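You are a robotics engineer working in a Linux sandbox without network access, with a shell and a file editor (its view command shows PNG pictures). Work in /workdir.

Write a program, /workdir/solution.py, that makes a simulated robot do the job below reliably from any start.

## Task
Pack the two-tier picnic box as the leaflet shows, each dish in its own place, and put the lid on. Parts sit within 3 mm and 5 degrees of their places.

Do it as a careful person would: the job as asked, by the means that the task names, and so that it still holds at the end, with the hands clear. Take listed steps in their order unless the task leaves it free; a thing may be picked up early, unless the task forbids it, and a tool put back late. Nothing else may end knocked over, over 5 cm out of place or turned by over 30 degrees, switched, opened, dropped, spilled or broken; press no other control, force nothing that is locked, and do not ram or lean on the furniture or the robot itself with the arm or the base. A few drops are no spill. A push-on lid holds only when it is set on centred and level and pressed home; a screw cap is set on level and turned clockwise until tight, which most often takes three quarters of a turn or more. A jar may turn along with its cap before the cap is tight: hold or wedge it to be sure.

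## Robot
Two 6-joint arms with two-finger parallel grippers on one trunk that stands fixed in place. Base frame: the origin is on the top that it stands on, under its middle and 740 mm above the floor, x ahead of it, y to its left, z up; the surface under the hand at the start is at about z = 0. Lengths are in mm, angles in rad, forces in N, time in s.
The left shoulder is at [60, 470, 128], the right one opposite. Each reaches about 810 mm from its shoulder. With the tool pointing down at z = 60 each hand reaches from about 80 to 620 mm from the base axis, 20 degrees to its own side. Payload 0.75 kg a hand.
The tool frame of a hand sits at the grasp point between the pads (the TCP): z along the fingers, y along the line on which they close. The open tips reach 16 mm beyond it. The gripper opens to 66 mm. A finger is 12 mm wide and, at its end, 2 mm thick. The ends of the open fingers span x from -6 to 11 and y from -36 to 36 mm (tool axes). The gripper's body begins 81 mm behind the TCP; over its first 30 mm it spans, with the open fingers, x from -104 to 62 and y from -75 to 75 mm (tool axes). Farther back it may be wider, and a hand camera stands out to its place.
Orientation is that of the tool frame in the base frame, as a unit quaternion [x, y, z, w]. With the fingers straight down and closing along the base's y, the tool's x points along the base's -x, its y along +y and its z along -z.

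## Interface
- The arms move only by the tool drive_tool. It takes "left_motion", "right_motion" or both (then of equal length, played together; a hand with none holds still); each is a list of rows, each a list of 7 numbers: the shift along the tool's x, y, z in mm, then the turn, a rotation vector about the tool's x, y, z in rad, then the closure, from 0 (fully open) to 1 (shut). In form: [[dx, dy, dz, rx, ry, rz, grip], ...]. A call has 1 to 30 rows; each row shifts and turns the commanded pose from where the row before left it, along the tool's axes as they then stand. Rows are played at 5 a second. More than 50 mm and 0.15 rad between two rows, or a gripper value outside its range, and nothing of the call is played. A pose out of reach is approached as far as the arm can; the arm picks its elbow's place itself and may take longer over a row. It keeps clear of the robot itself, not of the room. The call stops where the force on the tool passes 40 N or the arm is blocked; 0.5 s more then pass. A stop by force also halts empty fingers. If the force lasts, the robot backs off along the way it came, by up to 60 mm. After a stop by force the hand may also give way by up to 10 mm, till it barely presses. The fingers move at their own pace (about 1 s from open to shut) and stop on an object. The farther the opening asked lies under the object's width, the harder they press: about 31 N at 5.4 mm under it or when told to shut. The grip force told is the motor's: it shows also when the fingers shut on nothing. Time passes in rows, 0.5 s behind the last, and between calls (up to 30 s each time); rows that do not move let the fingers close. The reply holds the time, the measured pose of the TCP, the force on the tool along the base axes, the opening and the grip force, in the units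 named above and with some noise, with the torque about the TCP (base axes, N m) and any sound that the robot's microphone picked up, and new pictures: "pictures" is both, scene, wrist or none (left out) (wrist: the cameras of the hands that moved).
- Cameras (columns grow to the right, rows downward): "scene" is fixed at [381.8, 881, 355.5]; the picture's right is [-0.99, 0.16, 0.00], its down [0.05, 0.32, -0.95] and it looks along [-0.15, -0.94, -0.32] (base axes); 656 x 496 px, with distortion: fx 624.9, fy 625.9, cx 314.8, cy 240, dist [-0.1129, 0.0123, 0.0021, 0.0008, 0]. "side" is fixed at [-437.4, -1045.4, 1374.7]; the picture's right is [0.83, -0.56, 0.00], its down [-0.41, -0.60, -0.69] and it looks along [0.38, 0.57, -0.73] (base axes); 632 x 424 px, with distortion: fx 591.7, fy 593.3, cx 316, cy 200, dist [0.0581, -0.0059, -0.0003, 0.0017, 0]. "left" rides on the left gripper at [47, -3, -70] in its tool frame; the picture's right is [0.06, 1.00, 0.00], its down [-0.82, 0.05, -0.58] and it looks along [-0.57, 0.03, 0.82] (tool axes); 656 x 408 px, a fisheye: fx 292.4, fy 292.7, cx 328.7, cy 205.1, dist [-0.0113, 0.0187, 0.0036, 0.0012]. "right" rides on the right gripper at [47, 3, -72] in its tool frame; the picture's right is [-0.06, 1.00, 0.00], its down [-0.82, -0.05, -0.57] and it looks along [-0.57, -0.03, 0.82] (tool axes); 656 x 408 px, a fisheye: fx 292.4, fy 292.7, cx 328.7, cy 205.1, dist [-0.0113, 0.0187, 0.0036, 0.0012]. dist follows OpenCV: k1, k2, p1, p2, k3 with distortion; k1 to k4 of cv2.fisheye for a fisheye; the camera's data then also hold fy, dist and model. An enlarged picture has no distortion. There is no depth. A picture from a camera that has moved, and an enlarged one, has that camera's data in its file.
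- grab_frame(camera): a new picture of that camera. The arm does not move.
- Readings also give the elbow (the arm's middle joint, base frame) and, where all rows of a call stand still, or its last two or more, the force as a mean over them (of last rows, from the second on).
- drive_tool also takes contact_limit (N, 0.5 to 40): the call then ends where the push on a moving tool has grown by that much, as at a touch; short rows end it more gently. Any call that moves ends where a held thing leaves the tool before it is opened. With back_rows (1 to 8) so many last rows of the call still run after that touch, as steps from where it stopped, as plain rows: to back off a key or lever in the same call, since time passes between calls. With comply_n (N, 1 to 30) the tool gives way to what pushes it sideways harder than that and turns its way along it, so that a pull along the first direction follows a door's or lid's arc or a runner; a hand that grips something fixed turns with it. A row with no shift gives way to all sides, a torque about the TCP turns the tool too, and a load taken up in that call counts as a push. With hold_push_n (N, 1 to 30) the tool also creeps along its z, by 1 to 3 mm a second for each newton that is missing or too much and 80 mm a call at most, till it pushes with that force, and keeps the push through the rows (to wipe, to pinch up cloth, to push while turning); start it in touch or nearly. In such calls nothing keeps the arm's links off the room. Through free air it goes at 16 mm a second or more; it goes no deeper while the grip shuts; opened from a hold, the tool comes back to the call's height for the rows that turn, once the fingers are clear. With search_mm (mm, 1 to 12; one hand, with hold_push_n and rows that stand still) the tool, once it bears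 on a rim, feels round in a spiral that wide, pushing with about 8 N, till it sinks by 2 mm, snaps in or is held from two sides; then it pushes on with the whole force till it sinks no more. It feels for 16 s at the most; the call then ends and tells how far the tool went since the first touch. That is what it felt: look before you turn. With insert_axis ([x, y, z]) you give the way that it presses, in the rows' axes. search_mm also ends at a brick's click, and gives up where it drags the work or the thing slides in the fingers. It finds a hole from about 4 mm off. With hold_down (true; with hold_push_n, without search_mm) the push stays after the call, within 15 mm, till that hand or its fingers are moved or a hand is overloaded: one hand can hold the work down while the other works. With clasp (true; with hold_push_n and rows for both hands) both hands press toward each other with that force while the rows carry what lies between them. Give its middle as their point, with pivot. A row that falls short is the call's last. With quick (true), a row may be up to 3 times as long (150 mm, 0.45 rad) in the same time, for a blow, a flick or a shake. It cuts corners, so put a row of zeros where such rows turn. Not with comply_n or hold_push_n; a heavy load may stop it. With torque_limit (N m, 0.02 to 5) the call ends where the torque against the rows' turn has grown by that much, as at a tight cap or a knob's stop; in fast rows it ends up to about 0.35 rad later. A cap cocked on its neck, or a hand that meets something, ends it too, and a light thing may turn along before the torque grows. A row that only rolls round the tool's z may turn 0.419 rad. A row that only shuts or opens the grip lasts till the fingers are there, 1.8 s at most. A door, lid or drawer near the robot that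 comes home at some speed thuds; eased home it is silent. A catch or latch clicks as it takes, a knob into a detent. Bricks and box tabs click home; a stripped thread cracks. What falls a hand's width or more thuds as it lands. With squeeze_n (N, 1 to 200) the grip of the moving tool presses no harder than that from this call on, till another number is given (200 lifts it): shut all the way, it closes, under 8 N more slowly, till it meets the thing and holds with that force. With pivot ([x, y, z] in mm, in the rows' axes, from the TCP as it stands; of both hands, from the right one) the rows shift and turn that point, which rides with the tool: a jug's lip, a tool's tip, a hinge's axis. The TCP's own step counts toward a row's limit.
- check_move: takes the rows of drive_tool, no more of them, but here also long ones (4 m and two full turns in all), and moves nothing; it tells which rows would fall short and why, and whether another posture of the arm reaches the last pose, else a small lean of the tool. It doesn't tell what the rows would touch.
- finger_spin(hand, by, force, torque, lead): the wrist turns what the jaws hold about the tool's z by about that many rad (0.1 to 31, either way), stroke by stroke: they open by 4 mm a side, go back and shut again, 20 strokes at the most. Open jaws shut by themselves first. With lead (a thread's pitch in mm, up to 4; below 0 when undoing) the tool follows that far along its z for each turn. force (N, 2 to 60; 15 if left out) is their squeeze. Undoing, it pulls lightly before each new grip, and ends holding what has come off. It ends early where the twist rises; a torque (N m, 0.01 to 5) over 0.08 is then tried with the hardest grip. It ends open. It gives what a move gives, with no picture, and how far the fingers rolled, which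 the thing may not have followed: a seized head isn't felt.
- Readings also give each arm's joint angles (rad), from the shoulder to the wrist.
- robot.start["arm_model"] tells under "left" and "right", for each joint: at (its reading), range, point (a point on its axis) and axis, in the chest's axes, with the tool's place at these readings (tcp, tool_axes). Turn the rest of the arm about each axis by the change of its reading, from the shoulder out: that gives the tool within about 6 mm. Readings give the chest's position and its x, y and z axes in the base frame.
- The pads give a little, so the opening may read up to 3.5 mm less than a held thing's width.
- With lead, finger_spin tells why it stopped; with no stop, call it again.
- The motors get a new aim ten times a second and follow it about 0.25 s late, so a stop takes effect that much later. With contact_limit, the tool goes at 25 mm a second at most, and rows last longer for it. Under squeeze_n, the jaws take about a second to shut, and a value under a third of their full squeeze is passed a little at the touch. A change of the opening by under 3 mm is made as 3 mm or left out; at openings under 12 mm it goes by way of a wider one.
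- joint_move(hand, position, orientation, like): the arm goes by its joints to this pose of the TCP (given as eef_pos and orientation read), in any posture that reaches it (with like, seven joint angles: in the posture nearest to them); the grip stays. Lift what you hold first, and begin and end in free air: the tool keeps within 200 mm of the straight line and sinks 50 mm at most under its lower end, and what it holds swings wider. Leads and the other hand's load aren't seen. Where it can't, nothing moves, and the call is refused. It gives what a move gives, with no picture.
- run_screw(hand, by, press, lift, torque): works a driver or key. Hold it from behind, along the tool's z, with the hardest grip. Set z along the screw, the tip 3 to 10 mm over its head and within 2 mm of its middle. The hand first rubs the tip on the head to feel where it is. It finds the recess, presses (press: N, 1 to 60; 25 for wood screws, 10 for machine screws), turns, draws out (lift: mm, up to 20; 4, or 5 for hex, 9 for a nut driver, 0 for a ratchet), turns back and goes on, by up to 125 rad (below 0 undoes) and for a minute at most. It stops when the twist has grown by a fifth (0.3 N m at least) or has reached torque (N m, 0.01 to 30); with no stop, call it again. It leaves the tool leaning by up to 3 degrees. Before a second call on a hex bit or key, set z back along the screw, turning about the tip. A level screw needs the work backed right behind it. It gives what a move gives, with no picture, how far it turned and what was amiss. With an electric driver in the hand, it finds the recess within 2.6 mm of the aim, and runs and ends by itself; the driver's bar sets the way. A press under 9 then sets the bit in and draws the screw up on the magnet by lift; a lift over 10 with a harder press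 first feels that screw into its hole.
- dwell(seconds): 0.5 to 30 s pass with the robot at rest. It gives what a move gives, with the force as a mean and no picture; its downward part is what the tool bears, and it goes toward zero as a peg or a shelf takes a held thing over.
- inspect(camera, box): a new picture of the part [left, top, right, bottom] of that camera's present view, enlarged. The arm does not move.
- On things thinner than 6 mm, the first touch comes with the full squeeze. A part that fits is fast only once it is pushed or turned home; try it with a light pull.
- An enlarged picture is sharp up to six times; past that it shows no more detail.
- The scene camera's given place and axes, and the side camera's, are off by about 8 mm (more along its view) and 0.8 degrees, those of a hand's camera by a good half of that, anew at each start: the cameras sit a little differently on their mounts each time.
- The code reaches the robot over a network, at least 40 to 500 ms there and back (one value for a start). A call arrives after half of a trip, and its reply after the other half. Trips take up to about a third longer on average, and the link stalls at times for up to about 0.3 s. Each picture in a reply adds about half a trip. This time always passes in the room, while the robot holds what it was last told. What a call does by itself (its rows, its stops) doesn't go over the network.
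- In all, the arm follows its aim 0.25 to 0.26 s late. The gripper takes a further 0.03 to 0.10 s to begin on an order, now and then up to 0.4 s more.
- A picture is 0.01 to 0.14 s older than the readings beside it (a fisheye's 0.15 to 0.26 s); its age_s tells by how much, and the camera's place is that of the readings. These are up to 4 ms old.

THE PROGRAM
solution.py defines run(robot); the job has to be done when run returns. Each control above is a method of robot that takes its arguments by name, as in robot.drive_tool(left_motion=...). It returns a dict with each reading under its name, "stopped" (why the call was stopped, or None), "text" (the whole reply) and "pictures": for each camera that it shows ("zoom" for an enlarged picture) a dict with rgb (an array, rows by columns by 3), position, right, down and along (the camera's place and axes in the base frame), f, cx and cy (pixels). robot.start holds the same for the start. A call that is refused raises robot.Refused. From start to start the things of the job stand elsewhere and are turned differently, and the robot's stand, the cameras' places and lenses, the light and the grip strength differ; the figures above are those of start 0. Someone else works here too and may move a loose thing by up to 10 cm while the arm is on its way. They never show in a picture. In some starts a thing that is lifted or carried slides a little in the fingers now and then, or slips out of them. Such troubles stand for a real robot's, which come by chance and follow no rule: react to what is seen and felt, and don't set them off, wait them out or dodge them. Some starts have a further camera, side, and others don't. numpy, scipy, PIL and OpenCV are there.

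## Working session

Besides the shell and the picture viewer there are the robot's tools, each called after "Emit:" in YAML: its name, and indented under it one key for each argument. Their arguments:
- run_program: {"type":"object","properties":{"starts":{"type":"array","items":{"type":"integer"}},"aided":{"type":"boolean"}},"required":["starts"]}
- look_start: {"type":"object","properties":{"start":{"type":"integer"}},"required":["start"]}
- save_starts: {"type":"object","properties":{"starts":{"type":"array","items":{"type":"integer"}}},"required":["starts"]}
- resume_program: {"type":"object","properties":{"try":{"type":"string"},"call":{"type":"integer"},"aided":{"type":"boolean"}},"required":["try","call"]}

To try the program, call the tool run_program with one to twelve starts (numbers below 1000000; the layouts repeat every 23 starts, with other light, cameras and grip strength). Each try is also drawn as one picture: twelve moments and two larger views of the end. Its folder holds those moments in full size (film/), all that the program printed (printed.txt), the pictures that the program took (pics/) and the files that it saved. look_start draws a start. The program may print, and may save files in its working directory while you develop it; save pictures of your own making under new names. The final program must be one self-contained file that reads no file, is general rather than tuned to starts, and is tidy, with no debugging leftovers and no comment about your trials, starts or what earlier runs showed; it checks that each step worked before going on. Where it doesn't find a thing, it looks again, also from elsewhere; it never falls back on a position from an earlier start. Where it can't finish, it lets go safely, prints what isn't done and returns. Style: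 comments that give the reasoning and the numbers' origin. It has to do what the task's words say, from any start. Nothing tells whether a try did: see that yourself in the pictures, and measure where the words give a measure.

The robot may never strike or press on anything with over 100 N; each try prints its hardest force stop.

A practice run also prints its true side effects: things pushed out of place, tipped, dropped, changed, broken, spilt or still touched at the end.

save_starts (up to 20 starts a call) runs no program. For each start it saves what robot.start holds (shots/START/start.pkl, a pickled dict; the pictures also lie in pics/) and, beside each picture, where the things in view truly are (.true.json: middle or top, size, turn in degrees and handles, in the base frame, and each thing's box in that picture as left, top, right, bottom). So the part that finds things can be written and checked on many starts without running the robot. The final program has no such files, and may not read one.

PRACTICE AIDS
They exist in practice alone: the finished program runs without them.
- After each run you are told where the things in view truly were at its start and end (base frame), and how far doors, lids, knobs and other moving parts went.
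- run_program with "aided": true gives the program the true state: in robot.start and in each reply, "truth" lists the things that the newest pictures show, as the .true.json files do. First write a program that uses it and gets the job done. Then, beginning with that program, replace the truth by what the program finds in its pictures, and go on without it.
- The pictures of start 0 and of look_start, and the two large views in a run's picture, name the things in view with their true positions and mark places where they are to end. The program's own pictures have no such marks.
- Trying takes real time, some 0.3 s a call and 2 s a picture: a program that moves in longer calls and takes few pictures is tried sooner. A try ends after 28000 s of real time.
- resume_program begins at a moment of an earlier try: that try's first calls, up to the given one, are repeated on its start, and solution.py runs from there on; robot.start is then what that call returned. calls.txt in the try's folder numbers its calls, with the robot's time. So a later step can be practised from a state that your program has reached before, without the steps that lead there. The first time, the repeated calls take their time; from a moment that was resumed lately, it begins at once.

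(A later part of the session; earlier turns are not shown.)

```bash
cd /workdir && cat src/40_fit.py src/50_things.py
```

```text
# ---------------------------------------------------------------------------
# Fitting a thing's edges to pictures
# ---------------------------------------------------------------------------

class Edges:
    """Points on a thing's edges, in its own frame.

    along is each edge's direction, and upward points across it to the side on
    which the cue (a function of the colours) is the higher, by at least step.
    """

    def __init__(self, points, along, upward, cue, step):
        self.points = np.array(points, float).reshape(-1, 3)
        self.along = np.broadcast_to(along, self.points.shape)
        self.upward = np.broadcast_to(upward, self.points.shape)
        self.cue, self.step = cue, step

    def find(self, view, T, reach):
        """Seek the edges within reach pixels of where they would show with the thing at T.

        Returns the pixels found, the edges' normals in the picture, and for each
        point whether it is in view and whether an edge was found for it.
        """
        expected = view.pixels(apply(T, self.points))
        tangent = unit(view.pixels(apply(T, self.points + 0.1 * self.along)) - expected)
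        normal = tangent[:, ::-1] * (1, -1)
        uphill = view.pixels(apply(T, self.points + 0.1 * self.upward)) - expected
        normal *= np.sign(np.sum(uphill * normal, 1))[:, None]
        offsets = np.arange(-reach - 1.5, reach + 1.51, 0.5)
        across = expected[:, None] + offsets[None, :, None] * normal[:, None]
        profile = view.sample(view.cue(self.cue), across)
        rise = profile[:, 4:] - profile[:, :-4]
        offsets = offsets[2:-2]
        # Of two edges that are alike, the nearer is the likelier.
        best = np.argmax((rise * (1 - 0.4 * (offsets / reach) ** 2))[:, 1:-1], 1) + 1
        each = np.arange(len(best))
        for _ in range(2):
            best = np.clip(best + np.argmax(rise[each[:, None], best[:, None] + (-1, 0, 1)], 1) - 1,
                           1, len(offsets) - 2)
        before, peak, after = (rise[each, best + k] for k in (-1, 0, 1))
        vertex = 0.5 * (before - after) / np.minimum(before - 2 * peak + after, -1e-6)
        found = expected + (offsets[best] + 0.5 * np.clip(vertex, -1, 1))[:, None] * normal
        in_view = view.sees(expected)
        return found, normal, in_view, in_view & view.sees(found) & (peak > self.step)


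def rectangle(length, width, z, cue, step, inward=1):
    """A level rectangle with points 4 mm apart, which leave out its corners."""
    points, along, upward = [], [], []
    for axis, size, other in ((0, length, width), (1, width, length)):
        for side in (-1, 1):
            for place in np.arange(-size / 2 + 3, size / 2 - 2.9, 4):
                points.append(np.eye(3)[axis] * place + np.eye(3)[1 - axis] * side * other / 2 + (0, 0, z))
                along.append(np.eye(3)[axis])
                upward.append(-np.eye(3)[1 - axis] * side * inward)
    return Edges(points, along, upward, cue, step)


def arc(radius, z, centre, angles):
    """Points on a level circle, its direction there, and the way to its middle."""
    out = np.stack([np.cos(angles), np.sin(angles), 0 * angles], 1)
    return out * radius + (*centre, z), np.cross((0, 0, 1), out), -out


def circle(radius, z, cue, step, centre=(0, 0), count=48):
    return Edges(*arc(radius, z, centre, np.linspace(0, 2 * np.pi, count, endpoint=False)), cue, step)


def line(start, end, upward, cue, step, spacing=3):
    count = int(np.linalg.norm(np.subtract(end, start)) / spacing) + 1
    return Edges(np.linspace(start, end, count), unit(np.subtract(end, start)), upward, cue, step)


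def slab(eye, size, bottom, cue, step):
    """The outline of a block: the edges between a face that shows and one that does not."""
    half = np.array(size) / 2
    middle = np.array([0, 0, bottom + half[2]])
    edges = []
    for axis, a, b in ((0, 1, 2), (1, 2, 0), (2, 0, 1)):
        for side_a in (-1, 1):
            for side_b in (-1, 1):
                if (side_a * (eye - middle)[a] > half[a]) != (side_b * (eye - middle)[b] > half[b]):
                    out = side_a * np.eye(3)[a] + side_b * np.eye(3)[b]
                    run = np.eye(3)[axis] * (half[axis] - 1)
                    # Short edges get their points closer together, so that they count.
                    edges.append(line(middle + out * half - run, middle + out * half + run, -out,
                                      cue, step, np.clip(half[axis] / 10, 1, 4)))
    return edges


@dataclass
class Fit:
    pose: np.ndarray
    count: int          # edge points that agree with the pose
    share: float        # of those in view
    covariance: np.ndarray  # of the pose, along and about the thing's axes


BLOOM = 0.3     # pixels by which blur makes bright parts look larger
# How far a guess may be off, along and about a thing's own axes.
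ON_A_LEVEL = (20, 20, 1.5, 1e-3, 1e-3, 0.3)
ANYHOW = (20, 20, 20, 0.3, 0.3, 0.3)


def fit(views, model, guess, doubt, slack=5.0):
    """Refine a thing's pose until its edges lie on those in the pictures.

    model(eye) lists the edges as seen from a point of the thing's frame. They
    are sought within slack mm at first, and then ever more narrowly.
    """
    T, doubt = guess, np.r_[doubt, BLOOM]     # how much bloom there truly is, is a seventh unknown
    sizes = [0.01] * 3 + [1e-4] * 3
    nudges = [pose(d[:3], d[3:]) for d in np.diag(sizes)]
    for narrowing in (1, 0.65, 0.4, 0.25, 0.15, 0.1):
        sets = []
        for view in views:
            eye = apply(inv(T), view.pose[:3, 3])
            for edges in model(eye):
                pixels_per_mm = view.focal[0] / np.linalg.norm(edges.points - eye, axis=1).mean()
                reach = max(slack * narrowing * pixels_per_mm, 2.5 * view.grain)
                each = np.ones(len(edges.points))
                sets.append((view, edges.points, *edges.find(view, T, reach), each * reach, each * view.grain))
        in_view, usable, reach, grain = (np.concatenate([s[k] for s in sets]) for k in (4, 5, 6, 7))

        def misses(T):
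            return np.concatenate([np.sum((found - view.pixels(apply(T, points))) * normal, 1)
                                   for view, points, found, normal, *_ in sets]) + BLOOM

        miss = misses(T)
        slopes = np.stack([(miss - misses(T @ nudge)) / size for nudge, size in zip(nudges, sizes)]
                          + [np.ones(len(miss))], 1)
        so_far, step = np.r_[twist(inv(guess) @ T), 0], np.zeros(7)
        for divisor in (1, 2, 3, 3):
            scale = np.maximum(reach / divisor, 1.5 * grain)
            weight = usable / (1 + ((miss - slopes @ step) / scale) ** 2) ** 2 / grain ** 2
            normal_matrix = slopes.T @ (slopes * weight[:, None]) + np.diag(doubt ** -2)
            step = np.linalg.solve(normal_matrix, slopes.T @ (weight * miss) - so_far / doubt ** 2)
        T = T @ pose(step[:3], step[3:6])
    count = int(np.sum(usable & (np.abs(miss - slopes @ step) < 0.52 * reach)))
    return Fit(T, count, count / max(in_view.sum(), 1), inv(normal_matrix)[:6, :6])


def search(view, kind, z, centre, half, yaws=None, count=1, step=2.0):
    """The likeliest poses of a thing that stands on the level z, best first.

    kind.pattern(mean) scores all places at once, from 0 to 1. mean(cue, points)
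    gives it the cue's mean over these points of the thing's top.
    """
    border, size = int(kind.radius / step) + 9, 2 * int(half / step) + 1
    ticks = step * (np.arange(size + 2 * border) - border - size // 2)
    x, y = np.meshgrid(centre[0] + ticks, centre[1] + ticks, indexing="ij")
    pixels = view.pixels(np.stack([x, y, np.full_like(x, z + kind.top)], -1))
    seen = view.sees(pixels)
    plans = {}

    def mean(cue, points, yaw):
        if cue not in plans:
            plans[cue] = np.float32([view.sample(view.cue(cue), pixels) * seen, seen])
        total = np.zeros((2, size, size), np.float32)
        for i, j in np.rint(points @ spin(yaw)[:2, :2].T / step).astype(int) + border:
            total += plans[cue][:, i:i + size, j:j + size]
        return np.where(total[1] > len(points) / 2, total[0] / np.maximum(total[1], 1), np.nan)

    yaws = kind.yaws if yaws is None else yaws
    scores = np.nan_to_num([kind.pattern(lambda cue, points: mean(cue, points, yaw)) for yaw in yaws])
    score, turn = np.max(scores, 0), np.argmax(scores, 0)
    x, y = x[border:-border, border:-border], y[border:-border, border:-border]
    places = []
    while len(places) < count and score.max() > kind.least_score:
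        i = np.unravel_index(score.argmax(), score.shape)
        places.append(flat(x[i], y[i], z, yaws[turn[i]]))
        score[np.hypot(x - x[i], y - y[i]) < 24] = 0
    return places


def find(view, kind, z, centre, half, count=2):
    """The fits of all such things that show near a place on the level z."""
    fits = [fit([view], kind.edges, guess, ON_A_LEVEL) for guess in search(view, kind, z, centre, half, count=count)]
    return [found for found in fits if kind.accepts(found)]


def ring(inner, outer, centre=(0, 0), count=40):
    """Points spread evenly over a ring, each a golden angle on from the last."""
    radius, angle = np.sqrt(np.linspace(inner ** 2, outer ** 2, count)), 2.39996 * np.arange(count)
    return np.stack([radius * np.cos(angle), radius * np.sin(angle)], 1) + centre


def patch(u, v, half_u, half_v, counts=(3, 3)):
    return np.array([(u + a, v + b) for a in np.linspace(-half_u, half_u, counts[0])
                     for b in np.linspace(-half_v, half_v, counts[1])])


def frame(size, outside):
    """Points round a rectangle, this far outside it."""
    return rectangle(size[0] + 2 * outside, size[1] + 2 * outside, 0, None, None).points[::4, :2]

# ---------------------------------------------------------------------------
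# Colour cues
# ---------------------------------------------------------------------------

def ramp(value, low, high):
    return np.clip((value - low) / (high - low), 0, 1)


def hue(r, g, b):
    """In degrees: red is 0, yellow 60 and green 120."""
    return np.degrees(np.arctan2(np.sqrt(3) * (g - b), 2 * r - g - b))


def saturation(r, g, b):
    high = np.maximum(np.maximum(r, g), b)
    return (high - np.minimum(np.minimum(r, g), b)) / (high + 8)


def shade(least_hue, most_hue, least_saturation):
    """A cue that is 1 on these hues and falls to 0 within 8 degrees, or as the colour pales."""
    def cue(r, g, b):
        h = hue(r, g, b)
        return (ramp(h, least_hue - 8, least_hue) * ramp(h, most_hue + 8, most_hue)
                * ramp(saturation(r, g, b), least_saturation / 2, least_saturation))
    return cue


def redness(r, g, b):
    return r - (g + b) / 2


def greenness(r, g, b):
    return g - (r + b) / 2


def goldness(r, g, b):
    return g - b


def yellowness(r, g, b):
    return (r + g) / 2 - b


def brightness(r, g, b):
    return (r + g) / 2


def darkness(r, g, b):
    return -g


def blackness(r, g, b):
    return -r


is_orange, is_gold = shade(19, 34, 0.35), shade(40, 62, 0.12)
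is_bean_green, is_green = shade(85, 105, 0.45), shade(85, 135, 0.18)


def is_red(r, g, b):
    return shade(-8, 8, 0.2)(r, g, b) * ramp(r - g, 12, 30)


def is_maroon(r, g, b):
    return shade(-15, 5, 0.28)(r, g, b) * ramp(saturation(r, g, b), 0.72, 0.6) * ramp(r, 200, 165)


def is_pale(r, g, b):
    return ramp(r, 140, 180) * ramp(np.abs(r - g), 35, 20)


# ---------------------------------------------------------------------------
# The things. Each has its origin in the middle of its underside and its length
# along x. Sizes were measured in enlarged pictures.
# ---------------------------------------------------------------------------

INNER = (186.0, 146.0)
OUTER = (196.0, 156.0)
FOOT = 6    # how deep the red tier and the lid sink into the tier below


class Kind:
    """What the program knows of a kind of thing.

    body lists upright columns that enclose it: x, y, half length, half width,
    a radius by which that rectangle is grown, and the height.
    """
    yaws = [0.0]        # turns under which it is sought
    least_score = 0.3   # of its pattern
    least_share = 0.7   # of its edge points in view that have to be found
    least_count = 15
    # How it is held: the turns that leave it the same, the width between the
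    # pads, the squeeze, the tips' depths under its top, and the tool's leans.
    turns = np.array([0, 180]) * DEG
    spots = [(0, 0)]
    squeeze = 200       # no limit
    level = 0           # the height at which it waits
    number = 1
    play = (4, 4, 4, 0.04, 0.04, 0.02)      # how far it may have shifted in the fingers
    is_round = False

    def accepts(self, found):
        return found.share >= self.least_share and found.count >= self.least_count

    def locate(self, view, guess):
        """Its fit in a close view in which it should stand at about the guess, or None."""
        fits = [fit([view], self.edges, self.like(T, guess), ON_A_LEVEL)
                for T in search(view, self, guess[2, 3], guess[:2, 3], 20)]
        fits = [found for found in fits if self.accepts(found)]
        # Reflections can spoil its pattern; then nearly all its edges have to tell.
        found = fit([view], self.edges, guess, ON_A_LEVEL)
        if found.share > 0.8 and self.accepts(found):
            fits.append(found)
        return max(fits, key=lambda found: found.count, default=None)

    def like(self, T, other):
        """Its pose T, turned by one of its symmetries to be most like the other pose."""
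        return min((T @ spin(turn) for turn in self.turns), key=lambda S: abs(wrap(yaw_of(S) - yaw_of(other))))

    def angle_between(self, T, other):
        """The angle between two of its poses, apart from what its symmetry allows."""
        error = twist(inv(other) @ self.like(T, other))[3:]
        return np.linalg.norm(error[:2] if self.is_round else error)

    def highest_corner(self, T, goal):
        """How far it stands above its goal at most, when at T."""
        return apply(inv(goal) @ T, self.corners()[::2])[:, 2].max()

    def corners(self):
        """The corners of a block that encloses it; every second one is on its underside."""
        body = np.array(self.body, float)
        half = np.max(np.abs(body[:, :2]) + body[:, 2:4] + body[:, 4:5], 0)
        return np.array([(x, y, z) for x in (-half[0], half[0]) for y in (-half[1], half[1])
                         for z in (0, body[:, 5].max())])


class Dish(Kind):
    turns = np.arange(-180, 180, 7.5) * DEG
    is_round = True
    leans = np.arange(-10, 31, 5) * DEG
    squeeze = 4         # well under the 7 N that dent soft food
    # Between flat pads a thing can slide along them and swing, but hardly move otherwise.
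    play = (4, 1, 3, 0.01, 0.03, 0.05)
    squash = (1, 1, 1)  # its size between the pads over its own size

    def held_edges(self, eye):
        edges = self.edges(eye)
        for each in edges:
            each.points *= self.squash
        return edges


class Tier(Kind):
    radius = 126
    yaws = np.arange(-180, 0, 4) * DEG
    least_share = 0.8
    width, depths, leans = 5, [34], [0]
    spots = [(0, -75.5), (0, 75.5)]     # the middles of the long walls

    def __init__(self, name, floor, top, red_inside):
        self.name, self.floor, self.top, self.red_inside = name, floor, top, red_inside
        self.body = [wall for side in (-1, 1)
                     for wall in ((side * 95.5, 0, 2.5, 78, 0, top), (0, side * 75.5, 98, 2.5, 0, top))]

    def pattern(self, mean):
        if self.red_inside:
            return mean(is_red, frame(INNER, -4)) - mean(is_red, frame(INNER, 3))
        return mean(is_red, frame(INNER, 2.5)) - mean(is_red, frame(INNER, -5))

    def edges(self, eye):
        # The rim's inner edge always parts red from black. A black outside is lost in reflections.
        if self.red_inside:
            return [rectangle(*INNER, self.top, redness, 12)]
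        return ([rectangle(*np.subtract(INNER, 0.6), self.top, redness, 12, -1)]
                + slab(eye, (*np.subtract(OUTER, 0.3), self.top - FOOT), FOOT, redness, 12))


class Cup(Dish):
    top, radius, least_count = 34, 26, 30
    body = [(0, 0, 0, 0, radius, top)]
    width, depths, squash = 52, [10, 13, 16], (1, 0.97, 1)

    def __init__(self, name, filling, cue, fill=(23.9, 29)):
        self.name, self.filling, self.cue = name, filling, cue
        self.fill = fill    # the radius and the height of the filling's edge

    def pattern(self, mean):
        if self.filling is is_pale:     # as pale as the table may be, so the green cup has to tell
            return mean(is_pale, ring(0, 20)) * np.sqrt(mean(is_green, ring(23, 27)))
        return mean(self.filling, ring(0, 22)) * (1 - mean(self.filling, ring(27, 34))) ** 2

    def edges(self, eye):
        """The filling's outline: its own edge, or the rim where that hides it."""
        edges = circle(*self.fill, self.cue, 10)
        at_rim = edges.points + (eye - edges.points) * (self.top - self.fill[1]) / (eye[2] - self.fill[1])
        hidden = np.hypot(at_rim[:, 0], at_rim[:, 1]) > 25.6
        edges.points[hidden] = circle(25.6, self.top, None, None).points[hidden]
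        return [edges]


class Roll(Dish):
    name, top, radius = "sushi roll", 28, 18
    least_score, least_share = 0.1, 0.4
    body = [(0, 0, 0, 0, radius, top)]
    width, depths, squash = 36, [8, 11, 14], (1.03, 0.9, 1)
    level, number = 4, 4    # they wait on the tray

    def pattern(self, mean):
        rice = mean(brightness, ring(11, 15))
        filling = mean(yellowness, ring(0, 8)) - np.abs(mean(yellowness, ring(11, 15)))
        return (ramp(filling, 0, 50) * ramp(rice, 110, 160) * ramp(mean(is_green, ring(0, 9)), 0, 0.08)
                * ramp(1 - mean(brightness, ring(16.5, 19)) / rice, 0, 0.3))

    def edges(self, eye):
        return [circle(16.7, self.top, brightness, 10)]


def outline_of(profile, eye):
    """The two corners of a convex profile at which it turns away from the eye, in the profile's plane."""
    sight, to_middle = profile - eye, profile.mean(0) - eye
    angle = np.arctan2(to_middle[0] * sight[:, 1] - to_middle[1] * sight[:, 0], sight @ to_middle)
    return profile[[angle.argmin(), angle.argmax()]]


class Barrel(Dish):
    name, top, radius = "rice barrel", 31, 26
    yaws = np.arange(-90, 90, 7.5) * DEG
    least_score, least_share = 0.15, 0.5
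    body = [(0, 0, 18, 8, 8, top)]
    width, depths, turns = 32, [14, 17], Kind.turns
    level, number, is_round = 4, 3, False
    band = 9.0     # half the width of the strip of nori

    def __init__(self):
        # The cross-section is a square with well-rounded corners.
        angle = np.linspace(0, 2 * np.pi, 240, endpoint=False)
        out = np.stack([np.cos(angle), np.sin(angle)], 1)
        self.profile = (out / np.sum(np.abs(out) ** 3, 1, keepdims=True) ** (1 / 3)) * (16, 15.5) + (0, 15.5)

    def pattern(self, mean):
        nori = np.max([mean(brightness, patch(0, v, 7, 4)) for v in (-9, 0, 9)], 0)
        rice = np.min([mean(brightness, patch(u, v, 3.5, 4)) for u in (-17, 17) for v in (-6, 6)], 0)
        coloured = mean(saturation, patch(0, 0, 20, 9, (5, 3)))
        return ramp(1 - nori / rice, 0, 0.8) * ramp(coloured, 0.3, 0.2) * ramp(rice, 110, 160)

    def edges(self, eye):
        profile = self.profile[::6]
        tangent = unit(np.roll(profile, -1, 0) - np.roll(profile, 1, 0))
        facing = np.sum(unit(eye[1:] - profile) * tangent[:, ::-1] * (1, -1), 1) > 0.35
        edges = [Edges(np.insert(profile[facing], 0, side * self.band, 1), np.insert(tangent[facing], 0, 0, 1),
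                       (side, 0, 0), brightness, 12) for side in (-1, 1)]
        # The nori's outline shows on the white tray, that of the rice on the black floor.
        for y, z in outline_of(self.profile, eye[1:]):
            out = np.array([0, y, z - 15.5])
            edges.append(line((-8, y, z), (8, y, z), out, brightness, 12, 2))
            edges += [line((side * 11.5, y, z), (side * 15.5, y, z), -out, brightness, 25, 2) for side in (-1, 1)]
        return edges


class Divider(Kind):
    top, thickness = 38, 4
    yaws = np.arange(-180, 0, 2) * DEG
    least_score, least_share = 0.25, 0.6
    width, depths, leans = thickness, [15], [0]
    level = 6               # in the rack
    play = (4, 1, 3, 0.01, 0.05, 0.01)
    spots = [(-24, 0)]      # beside the notch, and clear of the divider that crosses there

    def __init__(self, name, length, colour, cue):
        self.name, self.length, self.colour, self.cue = name, length, colour, cue
        self.radius = length / 2
        self.body = [(0, 0, length / 2, self.thickness / 2, 0, self.top)]

    def pattern(self, mean):
        end = self.length / 2
        along = [mean(self.colour, patch(u, 0, half, 0, (8, 1))) for u, half in ((9 - end, 7), (0, end - 20), (end - 9, 7))]
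        past = [mean(self.colour, patch(u, 0, 4, 0, (4, 1))) for u in (-end - 7, end + 7)]
        beside = [mean(self.colour, patch(0, v, end, 0, (16, 1))) for v in (-5, 5)]
        return np.prod(along, 0) * (1 - np.min(past, 0)) * (1 - 0.5 * np.max(past, 0)) * (1 - 0.8 * np.min(beside, 0))

    def edges(self, eye):
        return slab(eye, (self.length, self.thickness, self.top), 0, self.cue, 8)

    def ends(self, eye):
        return [line((x, -1, self.top), (x, 1, self.top), (-x, 0, 0), self.cue, 15, 0.5)
                for x in (-self.length / 2, self.length / 2)]

    def locate(self, view, guess):
        # The hand sees it end-on; then only the far end tells where it stands lengthwise.
        found = fit([view], self.edges, guess, (1e-3, 20, 1e-3, 1e-5, 1e-5, 0.3))
        by_end = fit([view], self.ends, found.pose, (20, 1e-3, 1e-3, 1e-5, 1e-5, 1e-5), slack=10)
        if by_end.count >= 3:
            found.pose = by_end.pose
        return found if self.accepts(found) else None


class Lid(Kind):
    name, top, radius = "lid", 18, 126
    yaws = np.arange(-180, 0, 3) * DEG
    least_score, least_share = 0.13, 0.6
    body = [(0, 0, 98, 78, 0, top), (0, 0, 22, 5, 0, 42)]
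    width, depths, leans = 10, [-5], np.arange(0, 21, 5) * DEG     # held by its handle, down to 5 mm over the plate
    flowers = [(-51, 31.2), (51, -31.2)]

    def pattern(self, mean):
        score = 1
        for centre in self.flowers:
            petals = mean(brightness, ring(8, 17, centre))
            score = (score * np.sqrt(ramp(1 - mean(brightness, ring(24, 30, centre)) / petals, 0, 0.6))
                     * np.sqrt(ramp(mean(redness, ring(0, 5, centre)) - mean(redness, ring(8, 17, centre)), 0, 60)))
        return score * ramp(mean(saturation, frame(OUTER, -10)), 0.3, 0.2)

    def edges(self, eye):
        edges = slab(eye, (*OUTER, self.top - FOOT), FOOT, blackness, 10)
        for centre, first in zip(self.flowers, (0, 180)):
            petals = [arc(8.6, self.top, centre + 12 * np.array([np.cos(angle), np.sin(angle)]),
                          angle + np.linspace(-70, 70, 7) * DEG) for angle in (first + 72 * np.arange(5)) * DEG]
            edges += [Edges(*np.concatenate(petals, 1), yellowness, 15),
                      circle(5.3, self.top, darkness, 10, centre=centre, count=16)]
        return edges


BLACK, RED = Tier("black tier", 5, 52, True), Tier("red tier", 11, 58, False)
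LONG_GOLD = Divider("long gold divider", 185, is_gold, goldness)
SHORT_GOLD = Divider("short gold divider", 145, is_gold, goldness)
GREEN = Divider("green divider", 185, is_green, greenness)
POTATO = Cup("potato salad cup", is_pale, lambda r, g, b: r - 0.8 * g)
CARROT = Cup("carrot salad cup", is_orange, lambda r, g, b: r - b)
BLACK_BEAN = Cup("black bean cup", is_maroon, darkness, (24.7, 33))
GREEN_BEAN = Cup("green bean cup", is_bean_green, lambda r, g, b: g - r)
ROLL, BARREL, LID = Roll(), Barrel(), Lid()
```

```bash
cd /workdir && cat src/60_calibrate.py src/70_plan.py src/90_run.py dev/rec.py dev/e15.py dev/lib.py dev/sum.py dev/n.sh dev/show.py dev/t36.py
```

```text
# ---------------------------------------------------------------------------
# Calibration
# ---------------------------------------------------------------------------

CAMERA_IN_TOOL = (47, 0, -72)


def aim_camera(target, heading, distance, dip, lean=0.0, cant=0.0):
    """The tool's pose that has the camera this far from the target, looking down by dip."""
    T = hand(heading, lean, cant)
    sight = np.array([np.cos(heading) * np.cos(dip), np.sin(heading) * np.cos(dip), -np.sin(dip)])
    return shift(*(np.array(target) - distance * sight - apply(T, CAMERA_IN_TOOL))) @ T


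# Heading (toward the other arm), distance, dip, lean and cant of the views. The
# turns and leans are what tells the joints' errors apart.
CALIBRATION_VIEWS = [(0, 210, 62, 0, 0), (-25, 190, 58, 5, 15), (45, 170, 60, 0, -10),
                     (90, 200, 58, 15, 0), (130, 210, 58, 0, -15), (90, 170, 70, -8, 12),
                     (60, 250, 48, 25, 0), (30, 190, 72, -10, 10)]
# How far off the joints' zeros (rad) and the camera's mount (mm, rad) tend to be:
# the 2 to 6 degrees by which the tool is misread come from the wrist.
CALIBRATION_DOUBT = np.array([0.02, 0.01, 0.01, 0.05, 0.05, 0.05, 4, 4, 7, 0.008, 0.008, 0.008])


def solve_calibration(arms, sightings):
    """Fit the arms' errors so that all sightings (arm, view, fit) show the tier in one place.

    Returns that place and how badly the sightings disagree, in standard deviations.
    """
    # Edges are found to about 0.3 pixels; 0.2 mm and 0.5 mrad stay unexplained in any case.
    floor = np.diag([0.2] * 3 + [5e-4] * 3) ** 2
    weights = [np.linalg.cholesky(inv(0.3 ** 2 * f.covariance + floor)).T for _, _, f in sightings]
    in_camera = [inv(view.pose) @ f.pose for _, view, f in sightings]

    def unpack(x):
        errors = x[3:].reshape(len(arms), -1) * CALIBRATION_DOUBT
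        return flat(x[0], x[1], 0, x[2]), {arm: (e[:6], pose(e[6:9], e[9:])) for arm, e in zip(arms, errors)}

    def misses(x):
        tier, errors = unpack(x)
        return np.concatenate([x[3:]] + [
            weight @ twist(inv(arm.true_camera(view.q, view.stated, *errors[arm]) @ seen) @ tier)
            for (arm, view, _), weight, seen in zip(sightings, weights, in_camera)])

    first = sightings[0][2].pose
    solution = least_squares(misses, np.r_[first[:2, 3], yaw_of(first), np.zeros(12 * len(arms))],
                             x_scale="jac")
    tier, errors = unpack(solution.x)
    for arm in arms:
        arm.offsets, arm.mount = errors[arm]
    return tier, solution.fun[12 * len(arms):].std()


def sight_tier(arm, centre):
    """Picture the empty black tier from several sides; returns the sightings."""
    sightings = []
    for heading, distance, dip, lean, cant in CALIBRATION_VIEWS:
        T = aim_camera((*centre, BLACK.top), -arm.sign * heading * DEG, distance, dip * DEG,
                       lean * DEG, -arm.sign * cant * DEG)
        if arm.joints_for(T) is None:
            continue
        arm.move(T, rest=2)
        view = arm.look()
        for guess in search(view, BLACK, 0, centre, 60, np.arange(-120, -59, 4) * DEG):
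            found = fit([view], BLACK.edges, guess, ANYHOW, slack=15)
            if found.count > 70 and found.share > 0.85:
                sightings.append((arm, view, found))
    return sightings

# ---------------------------------------------------------------------------
# Choosing a grasp
# ---------------------------------------------------------------------------

# The robot's mast and the arms' feet, as columns in the base frame.
ROBOT_BODY = [(0, 0, 0, 0, 58, 45)] + [
    (60, side * 470, 0, 0, radius, top) for side in (-1, 1) for radius, top in ((115, 25), (75, 190))]
# The leaflet stands this far behind the box's middle and leans back by this much.
LEAFLET_BEHIND, LEAFLET_LEAN, LEAFLET_HALF_WIDTH = 150, 25 * DEG, 260


def hand_points(opening):
    """Points that outline the fingers and the gripper's body, in the tool's frame."""
    heights = np.r_[np.arange(16, -30, -2.5), np.arange(-30, -61, -6)]
    low, high, thick = (np.interp(-heights, -FINGER_SECTIONS[:, 0], FINGER_SECTIONS[:, k]) for k in (1, 2, 3))
    finger = [np.stack([x, side * (opening / 2 + y), heights], 1)
              for side in (-1, 1) for x in (low, (low + high) / 2, high) for y in (0 * thick, thick)]
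    rail = [(x, y, -70) for x in (-25, 25) for y in np.linspace(-80, 80, 9)]
    cameras = [(x, y, z) for x, z in ((62, -70), (-104, -81), (-125, -105), (-125, -155)) for y in (-25, 0, 25)]
    return np.vstack([*finger, rail, cameras])


def gaps_to(points, T, body):
    """How far these points are from the columns of a body that stands at T."""
    x, y, z = np.moveaxis(apply(inv(T), points), -1, 0)
    gaps = []
    for cx, cy, half_x, half_y, radius, top in body:
        dx, dy, dz = np.abs(x - cx) - half_x, np.abs(y - cy) - half_y, z - top
        beside = np.hypot(np.maximum(dx, 0), np.maximum(dy, 0)) + np.minimum(np.maximum(dx, dy), 0) - radius
        gaps.append(np.hypot(np.maximum(beside, 0), np.maximum(dz, 0)) + np.minimum(np.maximum(beside, dz), 0))
    return np.min(gaps, 0)


@dataclass
class Site:
    """Where a thing is taken from or put, and what stands round it as (kind, pose)."""
    pose: np.ndarray
    around: list
    lift: float         # how far the thing has to rise there to be clear of all that
    leaflet_x: float

    def clearances(self, tools, opening):
        """For each pose of the tool, the least gap to anything but the thing itself.

        All obstacles are upright, so the way straight down to there is no tighter.
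        """
        points = np.array([apply(T, hand_points(opening)) for T in tools])
        leaflet = ((self.leaflet_x - points[..., 0]) * np.cos(LEAFLET_LEAN) + points[..., 2] * np.sin(LEAFLET_LEAN)
                   - 10)    # its place is known no better than this
        gaps = [np.maximum(leaflet, np.abs(points[..., 1]) - LEAFLET_HALF_WIDTH),
                gaps_to(points, np.eye(4), ROBOT_BODY)]
        gaps += [gaps_to(points, T, kind.body) for kind, T in self.around if apart(T, self.pose) < kind.radius + 200]
        return np.min(gaps, (0, 2))

    def best_turn(self, arm, kind, grasp, wanted):
        """The cost, the thing's pose and the gap for the best way round to hold it here.

        wanted is the gap that counts as comfortable.
        """
        poses = [self.pose @ spin(turn) for turn in kind.turns]
        poses = [T for T in poses if abs(arm.roll(T @ grasp)) < 2.6
                 and arm.stretch(shift(z=self.lift) @ T @ grasp) < REACH - 4]
        if not poses:
            return np.inf, None, None
        tools = [T @ grasp for T in poses]
        gaps = self.clearances(tools, kind.width)
        # A tight gap costs most; then a wrist rolled far, and an arm folded tight or stretched.
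        costs = [12 * np.exp(-3 * gap / wanted) + (arm.roll(T) / 1.5) ** 2
                 + (max(260 - arm.stretch(T), 0) / 70) ** 2 + (max(arm.stretch(T) - 560, 0) / 30) ** 2
                 for T, gap in zip(tools, gaps)]
        for i in np.argsort(costs):
            if gaps[i] > -1 and arm.joints_for(tools[i]) is not None:
                return costs[i], poses[i], gaps[i]
        return np.inf, None, None


@dataclass
class Plan:
    cost: float
    grasp: np.ndarray       # the tool's pose in the thing's frame
    start: np.ndarray       # the thing's poses, turned so that the grasp suits them
    goal: np.ndarray
    openings: list          # of the fingers there
    lifts: list             # how far the thing has to rise there to be clear


def plan_carry(arm, kind, start, goal):
    """The grasp that leaves the fingers most room at both sites."""
    plans = []
    for spot in kind.spots:
        for lean in kind.leans:
            for depth in kind.depths:
                # The pads' middle line meets the spot halfway down the part that they hold.
                tips = shift(spot[0] + np.tan(lean) * abs(depth) / 2, spot[1], kind.top - depth)
                grasp = tips @ hand(0, lean) @ shift(-PAD_X, 0, -FINGER_SECTIONS[0, 0])
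                costs, poses, gaps = zip(goal.best_turn(arm, kind, grasp, 6), start.best_turn(arm, kind, grasp, 12))
                if np.isfinite(sum(costs)):
                    # The fingers open by half of the room that they have.
                    plans.append(Plan(sum(costs) + (lean / 0.35) ** 2 + 0.2 * (max(kind.depths) - depth), grasp,
                                      *poses[::-1], [kind.width + np.clip(gap, 4, 18) for gap in gaps[::-1]],
                                      [start.lift, goal.lift]))
                    plans[-1].dbg = (round(lean / DEG), depth, np.round(gaps, 1))  #D
    if not plans:
        raise Trouble(f"the {arm.side} arm has no grasp that takes the {kind.name} to its place")
    return min(plans, key=lambda plan: plan.cost)


# The leaflet's steps: each thing with its x, y and turn in its tier's frame, in
# which x runs to the robot's right and y away from it. The left arm cannot get
# its fingers down at the two rightmost places, so a last number gives the x at
# which it leaves the dish for the right arm.
LEAFLET = [([(LONG_GOLD, 0, 0, 0), (SHORT_GOLD, 0, 0, 90), (POTATO, -47.5, 37.5, 0), (CARROT, 47.5, 37.5, 0),
             (BLACK_BEAN, -47.5, -37.5, 0), (GREEN_BEAN, 47.5, -37.5, 0)], RED),
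           ([(GREEN, 0, 0, 0), (BARREL, 58, -37.5, 90, 0), (BARREL, 0, -37.5, 90), (BARREL, -58, -37.5, 90),
             (ROLL, 66, 37.5, 0, 0), (ROLL, 22, 37.5, 0), (ROLL, -22, 37.5, 0), (ROLL, -66, 37.5, 0)], LID)]


import pickle, time, os, traceback
np.set_printoptions(suppress=True,linewidth=220,precision=1,legacy='1.25')
class Rec:
    """dev: logs calls"""
    def __init__(s,robot):
        s._r=robot;s.start=robot.start;s.Refused=robot.Refused;s.log=[];s.n=0
        s.note(robot.start);ROBOT[:]=[s]
    def note(s,r):
        s.last_truth=r.get('truth') or getattr(s,'last_truth',None)
    def __getattr__(s,name):
        def f(**k):
            r=getattr(s._r,name)(**k);s.n+=1;s.note(r)
            s.log.append((s.n,name,k,{a:b for a,b in r.items() if a not in('pictures','arm_model')}))
            return r
        return f
VIEWS=[];TAG=[''];ROBOT=[];NOTES=[]
def note(*a):
    line=f"[{ROBOT[0].n},v{len(VIEWS)-1}] "+' '.join(str(x) for x in a);NOTES.append(line)
    with open('notes.txt','a') as f: f.write(line+'\n')
def off(A,B):
    t=twist(inv(A)@B);return np.r_[t[:3],t[3:]/DEG].round(1)
def true_pose(P,kind,T):
    best=None
    for t in ROBOT[0].last_truth or []:
        if t['name']==kind.name or(kind is LID and 'lid' in t['name']):
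            G=P.first_box@inv(flat(340,0,0,-np.pi/2))@flat(*t['centre'][:2],t['centre'][2]-t['size'][2]/2 if kind is not BARREL else t['centre'][2]-15.5,(t['yaw']+(90 if kind is BARREL else 0))*DEG)
            if best is None or apart(G,T)<apart(best[0],T): best=(G,t)
    return best
def against_truth(P,kind,T):
    b=true_pose(P,kind,T)
    if b is None: return T[:3,3].round(0)
    return 'err'+str(np.r_[T[:3,3]-b[0][:3,3],0 if kind.is_round else wrap(yaw_of(T)-yaw_of(b[0]),np.pi)/DEG].round(1))+(f" tilt {b[1].get('tilt')}" if b[1].get('tilt') else '')
_view_of=Arm.view_of
def _logged_view_of(arm,picture):
    view=_view_of(arm,picture)
    if not hasattr(arm,'last_view'): return view
    p=dict(picture);p['rgb']=cv2.imencode('.png',p['rgb'])[1]
    view.index=len(VIEWS)
    VIEWS.append(dict(tag=TAG[0],side=arm.side,picture=p,pose=view.pose,q=view.q,stated=view.stated,tool=view.tool,width=arm.width,call=arm.robot.n,truth=arm.robot.last_truth,offsets=arm.offsets,mount=arm.mount,gains=arm.gains,held=arm.held,box=PACKER[0].box if PACKER else None))
    return view
Arm.view_of=_logged_view_of
PACKER=[];STATES={};BLANK=None
def snap(arm,tag,box=None):
    TAG[0]=tag
    return arm.view_of(arm.robot.grab_frame(camera=arm.side)['pictures'][arm.side] if box is None else arm.robot.inspect(camera=arm.side,box=[int(b) for b in box])['pictures']['zoom'])
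def zoom(arm,tag,point,half):
    v=snap(arm,tag+'/wide');u=v.pixels(point);u=np.clip(u,half,[655-half,407-half])
    return snap(arm,tag,[u[0]-half,u[1]-half,u[0]+half,u[1]+half])
ALLK={k.name:k for k in(BLACK,RED,LONG_GOLD,SHORT_GOLD,GREEN,POTATO,CARROT,BLACK_BEAN,GREEN_BEAN,ROLL,BARREL,LID)}
def save_state(P,label):
    enc=lambda L:[(k.name,T) for k,T in L]
    STATES[label]=dict(n=ROBOT[0].n,start={**P.start0,'pictures':{s:{**P.start0['pictures'][s],'rgb':BLANK} for s in('left','right')}},arms={a.side:{k:v for k,v in a.__dict__.items() if k in('offsets','mount','gains','closure','held','direction','drift','command')} for a in(P.left,P.right)},
        packer={k:v for k,v in P.__dict__.items() if isinstance(v,(np.ndarray,float,int))},tier=P.tier.name,packed=enc(P.packed),loose=enc(P.loose),to_pack=[k.name for k in P.to_pack])
    STATES[label]=pickle.loads(pickle.dumps(STATES[label]));note('STATE',label,ROBOT[0].n)
def load_state(robot,run,label):
    S=pickle.load(open(f'/workdir/runs/{run}/log.pkl','rb'))['states'][label];now=robot.start
    S['start'].setdefault('pictures',{s:dict(next(v['picture'] for v in pickle.load(open(f'/workdir/runs/{run}/log.pkl','rb'))['views'] if v['side']==s)) for s in('left','right')})
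    for p in S['start']['pictures'].values(): p['rgb']=np.zeros((408,656,3),np.uint8)
    robot.start=S['start'];P=Packer(robot);P.start0=S['start'];robot.n=S['n']
    for a in(P.left,P.right):
        a.__dict__.update(S['arms'][a.side]);a.take_in(now);a.look()
    P.__dict__.update(S['packer']);P.tier=ALLK[S['tier']];P.packed=[(ALLK[k],T) for k,T in S['packed']];P.loose=[(ALLK[k],T) for k,T in S['loose']]
    P.to_pack=[ALLK[k] for k in S['to_pack']];PACKER[:]=[P];STATES['from']=S;return P
def new_packer(robot):
    P=Packer(robot);P.start0=robot.start;PACKER[:]=[P];return P
def dump(robot,**more):
    st={k:v for k,v in robot.start.items() if k!='pictures'}
    pickle.dump(dict(views=VIEWS,log=robot.log,start=st,states=STATES,**more),open('log.pkl','wb'))
def run(robot):
    robot=Rec(robot)
    try: body(robot)
    except Exception: note(traceback.format_exc());print(traceback.format_exc()[-600:])
    finally: dump(robot)
def steps():
    for contents,cover in LEAFLET:
        for c in contents: yield c
        yield (cover,)
def go(P,first=0,last=99):
    for c in list(steps())[first:last]:
        k=c[0]
        if len(c)==1: P.pack(k,shift(z=P.tier.top-FOOT))
        else: P.pack(k,*(flat(x,c[2],P.tier.floor,c[3]*DEG) for x in(c[1],*c[4:])))
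def body(robot):
    P=new_packer(robot);P.get_ready();save_state(P,'ready');go(P);P.park(P.left);P.park(P.right)
import sys,glob,pickle
sys.path.insert(0,'/workdir');sys.path.insert(0,'/workdir/dev')
for f in sorted(glob.glob('/workdir/src/[1-9]*.py')): exec(compile(open(f).read(),f,'exec'))
from mont import mont
from plot import plot
np.set_printoptions(suppress=True,linewidth=220,precision=2)
class Fake:
    def __init__(s,start): s.start=start
def load(run):
    d=glob.glob(f'/workdir/runs/{run}/log.pkl') or glob.glob(f'/workdir/runs/{run}*/log.pkl');assert len(d)==1,d
    D=pickle.load(open(d[0],'rb'));D['arms']={s:Arm(Fake(D['start']),s) for s in('left','right')}
    return D
def pic(v):
    p=dict(v['picture']);p['rgb']=cv2.imdecode(p['rgb'],1);return p
def bgr(v): return pic(v)['rgb'][...,::-1].copy()
def mk(D,v):
    a=D['arms'][v['side']];a.q=v['q'];a.width=v['width'];a.offsets=v['offsets'];a.mount=v['mount'];a.gains=v.get('gains',a.gains);return a.view_of(pic(v))
def tagged(D,tag): return [v for v in D['views'] if v['tag']==tag]
def dots(im,uv,col=(255,0,0),k=1,r=1):
    for u in np.reshape(uv,(-1,2)):
        if abs(u).max()<3000: cv2.circle(im,tuple(((u+.5)*k-.5).round().astype(int).tolist()),r,col,-1)
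    return im

def dataset():
    for s in(0,1,2,3,5,6,7,9,10,11):
        D=load(f'014_start{s}');D['s']=s
        for v in tagged(D,'cal'): l=[u for u in D['views'] if u['side']==v['side']][-1];v['offsets']=l['offsets'];v['mount']=l['mount']
        for v in tagged(D,'survey')[1::3]: D['arms'][v['side']].gains=mk(D,v).grey_gains()
        w=mk(D,tagged(D,'cal')[0]);T=fit([w],BLACK.edges,flat(340,0,0,-np.pi/2),ON_A_LEVEL,15).pose
        D['off']=T@inv(flat(340,0,0,-np.pi/2));D['tier']=T
        yield D
def true_poses(D,truth,name=None):
    for t in truth:
        if name is None or name in t['name']:
            yield t['name'],D['off']@flat(*t['centre'][:2],t['foot_top_z'][0],(t['yaw']+(90 if 'barrel' in t['name'] else 0))*DEG)
def overlay(w,im,model,T,k=3,half=None,reach=3,centre=None):
    im=cv2.resize(im,None,fx=k,fy=k,interpolation=cv2.INTER_CUBIC);U=[]
    for e in model(apply(inv(T),w.pose[:3,3])):
        f,n,iv,ok=e.find(w,T,reach);u=w.pixels(apply(T,e.points));good=ok&(np.abs(((f-u)*n).sum(1))<1)
        dots(im,u[good],(0,255,0),k);dots(im,u[~good&iv],(255,0,0),k);dots(im,f[ok&~good],(0,255,255),k);U.append(u)
    if half:
        c=(np.vstack(U).mean(0) if centre is None else np.array(centre))*k;im=cv2.getRectSubPix(im,tuple(int(2*h*k) for h in np.broadcast_to(half,2)),tuple(map(float,c)))
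    return im

class _R:
    def rays(self, pixels):
        """The directions, in the base frame, in which these pixels look."""
        xy = (np.asarray(pixels, float) - self.centre) / self.focal
        depth = np.ones(xy.shape[:-1])
        if self.fisheye is not None:
            bent = np.linalg.norm(xy, axis=-1) + 1e-9
            theta = bent
            for _ in range(6):
                theta = bent / self._bend(theta)
            depth = bent / np.tan(theta)
        return unit(np.concatenate([xy, depth[..., None]], -1)) @ self.pose[:3, :3].T

    def on_level(self, pixels, z):
        """The points at height z that show at these pixels."""
        d = self.rays(pixels)
        return self.pose[:3, 3] + d * ((z - self.pose[2, 3]) / d[..., 2])[..., None]

View.rays=_R.rays;View.on_level=_R.on_level
def note(*a): print(*a)
def off(A,B):
    t=twist(inv(A)@B);return np.r_[t[:3],t[3:]/DEG].round(1)
def load(run):
    d=glob.glob(f'/workdir/runs/{run}/log.pkl') or glob.glob(f'/workdir/runs/{run}*/log.pkl');assert len(d)==1,d
    D=pickle.load(open(d[0],'rb'))
    if 'arm_model' not in D['start']: D['start']=next(iter(D['states'].values()))['start']
    st=dict(D['start']);st['pictures']={s:pic(next(v for v in pickle.load(open('/workdir/runs/015_start2/log.pkl','rb'))['views'] if v['side']==s)) for s in('left','right')}
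    D['arms']={s:Arm(Fake(st),s) for s in('left','right')}
    return D
def scores(view,kind,z,centre,half,count=3):
    """dev: search with scores"""
    got=[];orig=kind.pattern
    def pat(mean): r=orig(mean);got.append(np.nan_to_num(r));return r
    kind.pattern=pat;K=kind.least_score;kind.least_score=0.01
    try: G=search(view,kind,z,centre,half,count=count)
    finally: del kind.pattern;kind.least_score=K
    S=np.max(got,0);n=S.shape[0]//2
    return [(round(float(S[int(round((g[0,3]-centre[0])/2))+n,int(round((g[1,3]-centre[1])/2))+n]),2),g) for g in G]
import sys,glob,re,pickle,numpy as np
def judge(T):
    g=lambda n:[t for t in T if n in t['name']]
    L,S=g('long gold')[0],g('short gold')[0];c=(np.array(L['centre'][:2])+S['centre'][:2])/2;a=np.radians(L['yaw']%180-180)
    out=f"box {c} {np.degrees(a):.0f};";worst=0
    def err(t,x,y,z,c,a):
        e=np.array(t['centre'])-(c[0]+x*np.cos(a)-y*np.sin(a),c[1]+x*np.sin(a)+y*np.cos(a),z);return np.linalg.norm(e)
    E=[err(L,0,0,24,c,a),err(S,0,0,24,c,a)]+[err(g(n)[0],x,y,22,c,a) for n,x,y in(('potato',-47.5,37.5),('carrot',47.5,37.5),('black bean',-47.5,-37.5),('green bean',47.5,-37.5))]+[err(g('red')[0],0,0,75,c,a)]
    R=g('red')[0];c=R['centre'];a=np.radians(R['yaw']%180-180)
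    E+=[err(g('green div')[0],0,0,76,c,a)]+[min(err(t,x,-37.5,72,c,a) for t in g('barrel')) for x in(58,0,-58)]+[min(err(t,x,37.5,71,c,a) for t in g('roll')) for x in(66,22,-22,-66)]+[err(g('lid')[0],0,0,119,c,a)]
    return out+' '.join(f'{e:.1f}' for e in E)+f" | barrel yaw {[int(t['yaw']) for t in g('barrel')]} tilts {[t['tilt'] for t in T if t.get('tilt')]}"
for d in sorted(glob.glob(f'runs/{sys.argv[1]}*')):
    print('==',d);out='';N=open(d+'/notes.txt').read().split('\n')
    for l in N:
        b=l.split('] ',1)[-1].strip()
        if b.startswith('calibrated'): out+=re.sub(' +',' ',b)+'\n'
        if b.startswith('plan'): out+='p'
        if b.startswith('box') and 0: out+='.'
        if b.startswith('result'): v=[float(x) for x in re.findall(r'-?\d+\.?\d*',b)];out+=f'({v[0]:g},{v[1]:g},{v[2]:g})'
        if b.startswith('watch'): out+='w'
        if b.startswith('unsettled'): out+='u'
        if b.startswith('TROUBLE'): out+=f' !{l.split(",")[0][1:]}:{b[8:60]}! '
        if b.startswith('STATE') and 'ready' not in b: out+=' '+''.join(w[0] for w in b.split()[1:-2]).upper()+b.split()[-1]+'; '
    print(out[:1500])
    try:
        D=pickle.load(open(d+'/log.pkl','rb'));T={}
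        for t in [x[3]['truth'] for x in D['log'] if x[3].get('truth')]:
            for n in {a['name'] for a in t}:
                same=[a for a in t if a['name']==n]
                if len(same)>=len(T.get(n,[])): T[n]=same
        if T: print(judge(sum(T.values(),[])))
    except Exception as e: print(repr(e))
#!/bin/sh
# n.sh run from to : notes between call numbers
awk -v a=$2 -v b=$3 '{split(substr($1,2),x,",");if(x[1]+0>=a&&x[1]+0<=b)print}' runs/$1/notes.txt | sed -E 's/ +/ /g;s/\[ /[/g;s/ \]/]/g;s/array//' | cut -c1-170
exec(open('dev/lib.py').read())
D=load(sys.argv[1]);V=D['views'];ids=[int(i) for i in sys.argv[4:]]
ims=[cv2.putText(bgr(V[i]),str(i),(5,25),0,.8,(255,255,0),2) for i in ids]
mont(ims,int(sys.argv[2]),'v/a.png',float(sys.argv[3]))
exec(open('dev/lib.py').read())
K={k.name:k for k in(POTATO,CARROT,BLACK_BEAN,GREEN_BEAN,ROLL,BARREL)}
def samples(runs):
    S=[]
    for r in runs:
        D=load(r);V=D['views'];B=next(v['box'] for v in V if v['tag'] in K and v.get('box') is not None)
        if 'ready' in D.get('states',{}): B=D['states']['ready']['packer']['first_box']
        O=B@inv(flat(340,0,0,-np.pi/2))
        for v in V:
            k=K.get(v['tag'])
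            if k is None or v['picture']['f']>300: continue
            c=[O@flat(*t['centre'][:2],t['centre'][2]-(15 if k is BARREL else t['size'][2]/2),(t['yaw']+90)*DEG) for t in v['truth'] if t['name']==k.name]
            if not c: continue
            T=min(c,key=lambda T:apart(T,v['tool']))
            if apart(T,v['tool'])>25: continue
            typ='hand' if v['held'] is not None else 'box' if apart(T,B)<100 else 'table'
            S.append((k,typ,mk(D,v),T,v))
    return S
def evaluate(S,k,model,label=''):
    out=f'{k.name:18s}{label}'
    for typ in('table','hand','box'):
        E=[]
        for kk,t,w,T,v in S:
            if kk is k and t==typ:
                f=fit([w],model,T,(4,4,6,.001,.001,.05));h=yaw_of(w.tool)+np.pi
                E.append([*(spin(-h)[:3,:3]@(f.pose[:3,3]-T[:3,3])),f.share])
        if E: out+=f' | {typ}{len(E)} {np.mean(E,0).round(1)[:3]} sd{np.std(E,0).round(1)[:3]} {np.mean(E,0)[3]:.2f}'
    print(out)
RUNS=[d.split('/')[-1] for d in sorted(glob.glob('runs/015*'))]+['023_start12']
if __name__=='__main__':
    S=samples(RUNS)
    for k in K.values(): evaluate(S,k,k.edges)
    def cup(cue,R,r,h):
        def m(eye):
            a=np.linspace(0,2*np.pi,48,endpoint=False);p,al,up=arc(r,h,(0,0),a)
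            hid=np.hypot(*(p+(eye-p)*(34-h)/(eye[2]-h))[:,:2].T)>R
            p[hid]=arc(R,34,(0,0),a)[0][hid];return [Edges(p,al,up,cue,10)]
        return m
    for k in(POTATO,CARROT,GREEN_BEAN):
        for R,r,h in((25,23.9,29),(25.8,23.9,29),(25,23.9,30.5)): evaluate(S,k,cup(k.cue,R,r,h),str((R,r,h)))
```

```bash
cd /workdir && python3 dev/sum.py 025; ls runs/025_start13 runs/025_start13/film | head -50; dev/n.sh 025_start13 325 400
```

```text
== runs/025_start13
calibrated [336. 3. -1.6] 1.4 13
pww(-0,0.4,0.8) LGD71; p !80:the right arm was stopped: stopped in row 7 (right h! pww(-0,0,0.1) SGD113; p(-0.4,0.2,0.1) PSC133; p(-0.6,-2.5,0.7)p(0.5,0.5,0.5) CSC165; p(-0.2,0.6,-0.7) BBC180; p(-0.3,0.1,0.4) GBC196; pwwwwwwww(0.2,-0.6,-1.2) RT240; pww(0,-0.1,0.4) GD269; p(0.8,1.1,0.6)p(-0.3,0.4,0.8) RB311; p(-0.2,-0.2,0) RB329; p !338:the left arm was stopped: stopped in row 5 (left han! p !348:it is not where it was!  !352:the left arm has no grasp that takes the rice barrel!  !355:the left arm has no grasp that takes the rice barrel!  !358:the left arm has no grasp that takes the rice barrel!  !361:the left arm has no grasp that takes the rice barrel!  !364:the left arm has no grasp that takes the rice barrel! 
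box [339.5   1. ] -90;0.5 0.5 1.1 1.8 2.1 1.1 0.5 0.0 1.1 0.5 58.0 237.0 194.4 152.5 112.3 334.1 | barrel yaw [-91, -90, -88] tilts []
== runs/025_start14
calibrated [337.9 1.8 -1.6] 1.13 14
pww(-0,0.5,0.6) LGD75; pww(0,-0.2,-0.2) SGD109; p(1.5,-0.2,-0.1) PSC138; p(0.2,0,0.8) CSC156; p(0.7,0.1,-0.9) BBC173; p(-0.4,0.3,0.4) GBC192; pww(0.3,-0.2,-0.3) RT214; p !221:the right arm was stopped: out of reach! pww(0,0.4,0.4) GD259; p(2.1,-0.3,0.2)p(-1.2,1.1,0.7)p(0.9,1.2,0.8) RB320; p(-0.5,0.4,0.3) RB345; p(0.4,0.8,0.4) RB365; p(-0.7,-3.6,1.4)p(-1,-0,1.4)p !415:the fingers did not close on it! p(0.6,-0.5,1.1) SR440; p(-2.8,-2.3,1.5)p(0.6,-1.7,1.6)p !481:the fingers did not close on it! p(-1.6,0.8,1.8) SR503; p !511:the fingers did not close on it! p !524:the fingers did not close on it! p(-2.2,-2.3,1.4)p !558:the fingers did not close on it! p(-1,-0.3,1.5) SR584; p(0.4,-0.3,-1.6) SR609; pww(-1.1,-0.2,-0.6) L635; 
box [339.5   2. ] -90;0.5 0.5 1.8 1.1 1.1 1.1 1.1 1.0 2.1 1.1 1.1 0.5 1.8 1.1 1.1 0.0 | barrel yaw [-91, -89, -89] tilts []
runs/025_start13:
calls.txt
film
film.png
log.pkl
notes.txt
pics
printed.txt
solution.py

runs/025_start13/film:
00_0s.png
01_28s.png
02_57s.png
03_102s.png
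04_133s.png
05_166s.png
06_213s.png
07_266s.png
08_331s.png
09_457s.png
10_564s.png
11_673s.png
[325,v78] down [0.4 -0.1 -1.8 0.1 0.1 0.1]
[329,v79] box 211 0.85 [-0.2 -0. 0.2 -0. -0.1 0.]
[329,v79] sight 43 0.77 err[0.7 0.1 1.2 -0.]
[329,v79] result [-0.2 -0.2 0. -0.2 0. 0.1]
[329,v79] STATE rice barrel 1 329
[330,v79] plan rice barrel 3.4 (0, 14, ([3.4, 49.])) 2 0
[332,v80] sight 42 0.75 err[-0. 1.2 3.5 0.6]
[336,v80] at grasp [0.6 0.2]
[337,v80] width 30.2 3.9
[338,v80] TROUBLE the left arm was stopped: stopped in row 5 (left hand): the held thing left the tool; the commanded pose is now the measured one
[344,v81] box 234 1.0 [0. 0.2 -0.3 0. 0.1 0.]
[345,v81] plan rice barrel 35.0 (20, 17, ([-0.5, -0.9])) 89 0
[348,v82] box 127 1.0 [0.3 1.1 -0.3 -0.1 -0.1 -0.1]
[348,v82] TROUBLE it is not where it was
[351,v83] box 233 1.0 [-0.3 -1. 0.3 0.1 0.1 0.]
[352,v83] TROUBLE the left arm has no grasp that takes the rice barrel to its place
[354,v84] box 234 1.0 [0.1 -0. -0.2 0. 0. 0.]
[355,v84] TROUBLE the left arm has no grasp that takes the rice barrel to its place
[357,v85] box 235 1.0 [-0.1 -0. 0.3 0. 0. 0.1]
[358,v85] TROUBLE the left arm has no grasp that takes the rice barrel to its place
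[360,v86] box 235 1.0 [-0. 0.3 0.2 0. 0. 0.]
[361,v86] TROUBLE the left arm has no grasp that takes the rice barrel to its place
[363,v87] box 234 1.0 [-0.1 -0.3 -0.2 0. 0. -0.]
[364,v87] TROUBLE the left arm has no grasp that takes the rice barrel to its place
[364,v87] Traceback (most recent call last):
```

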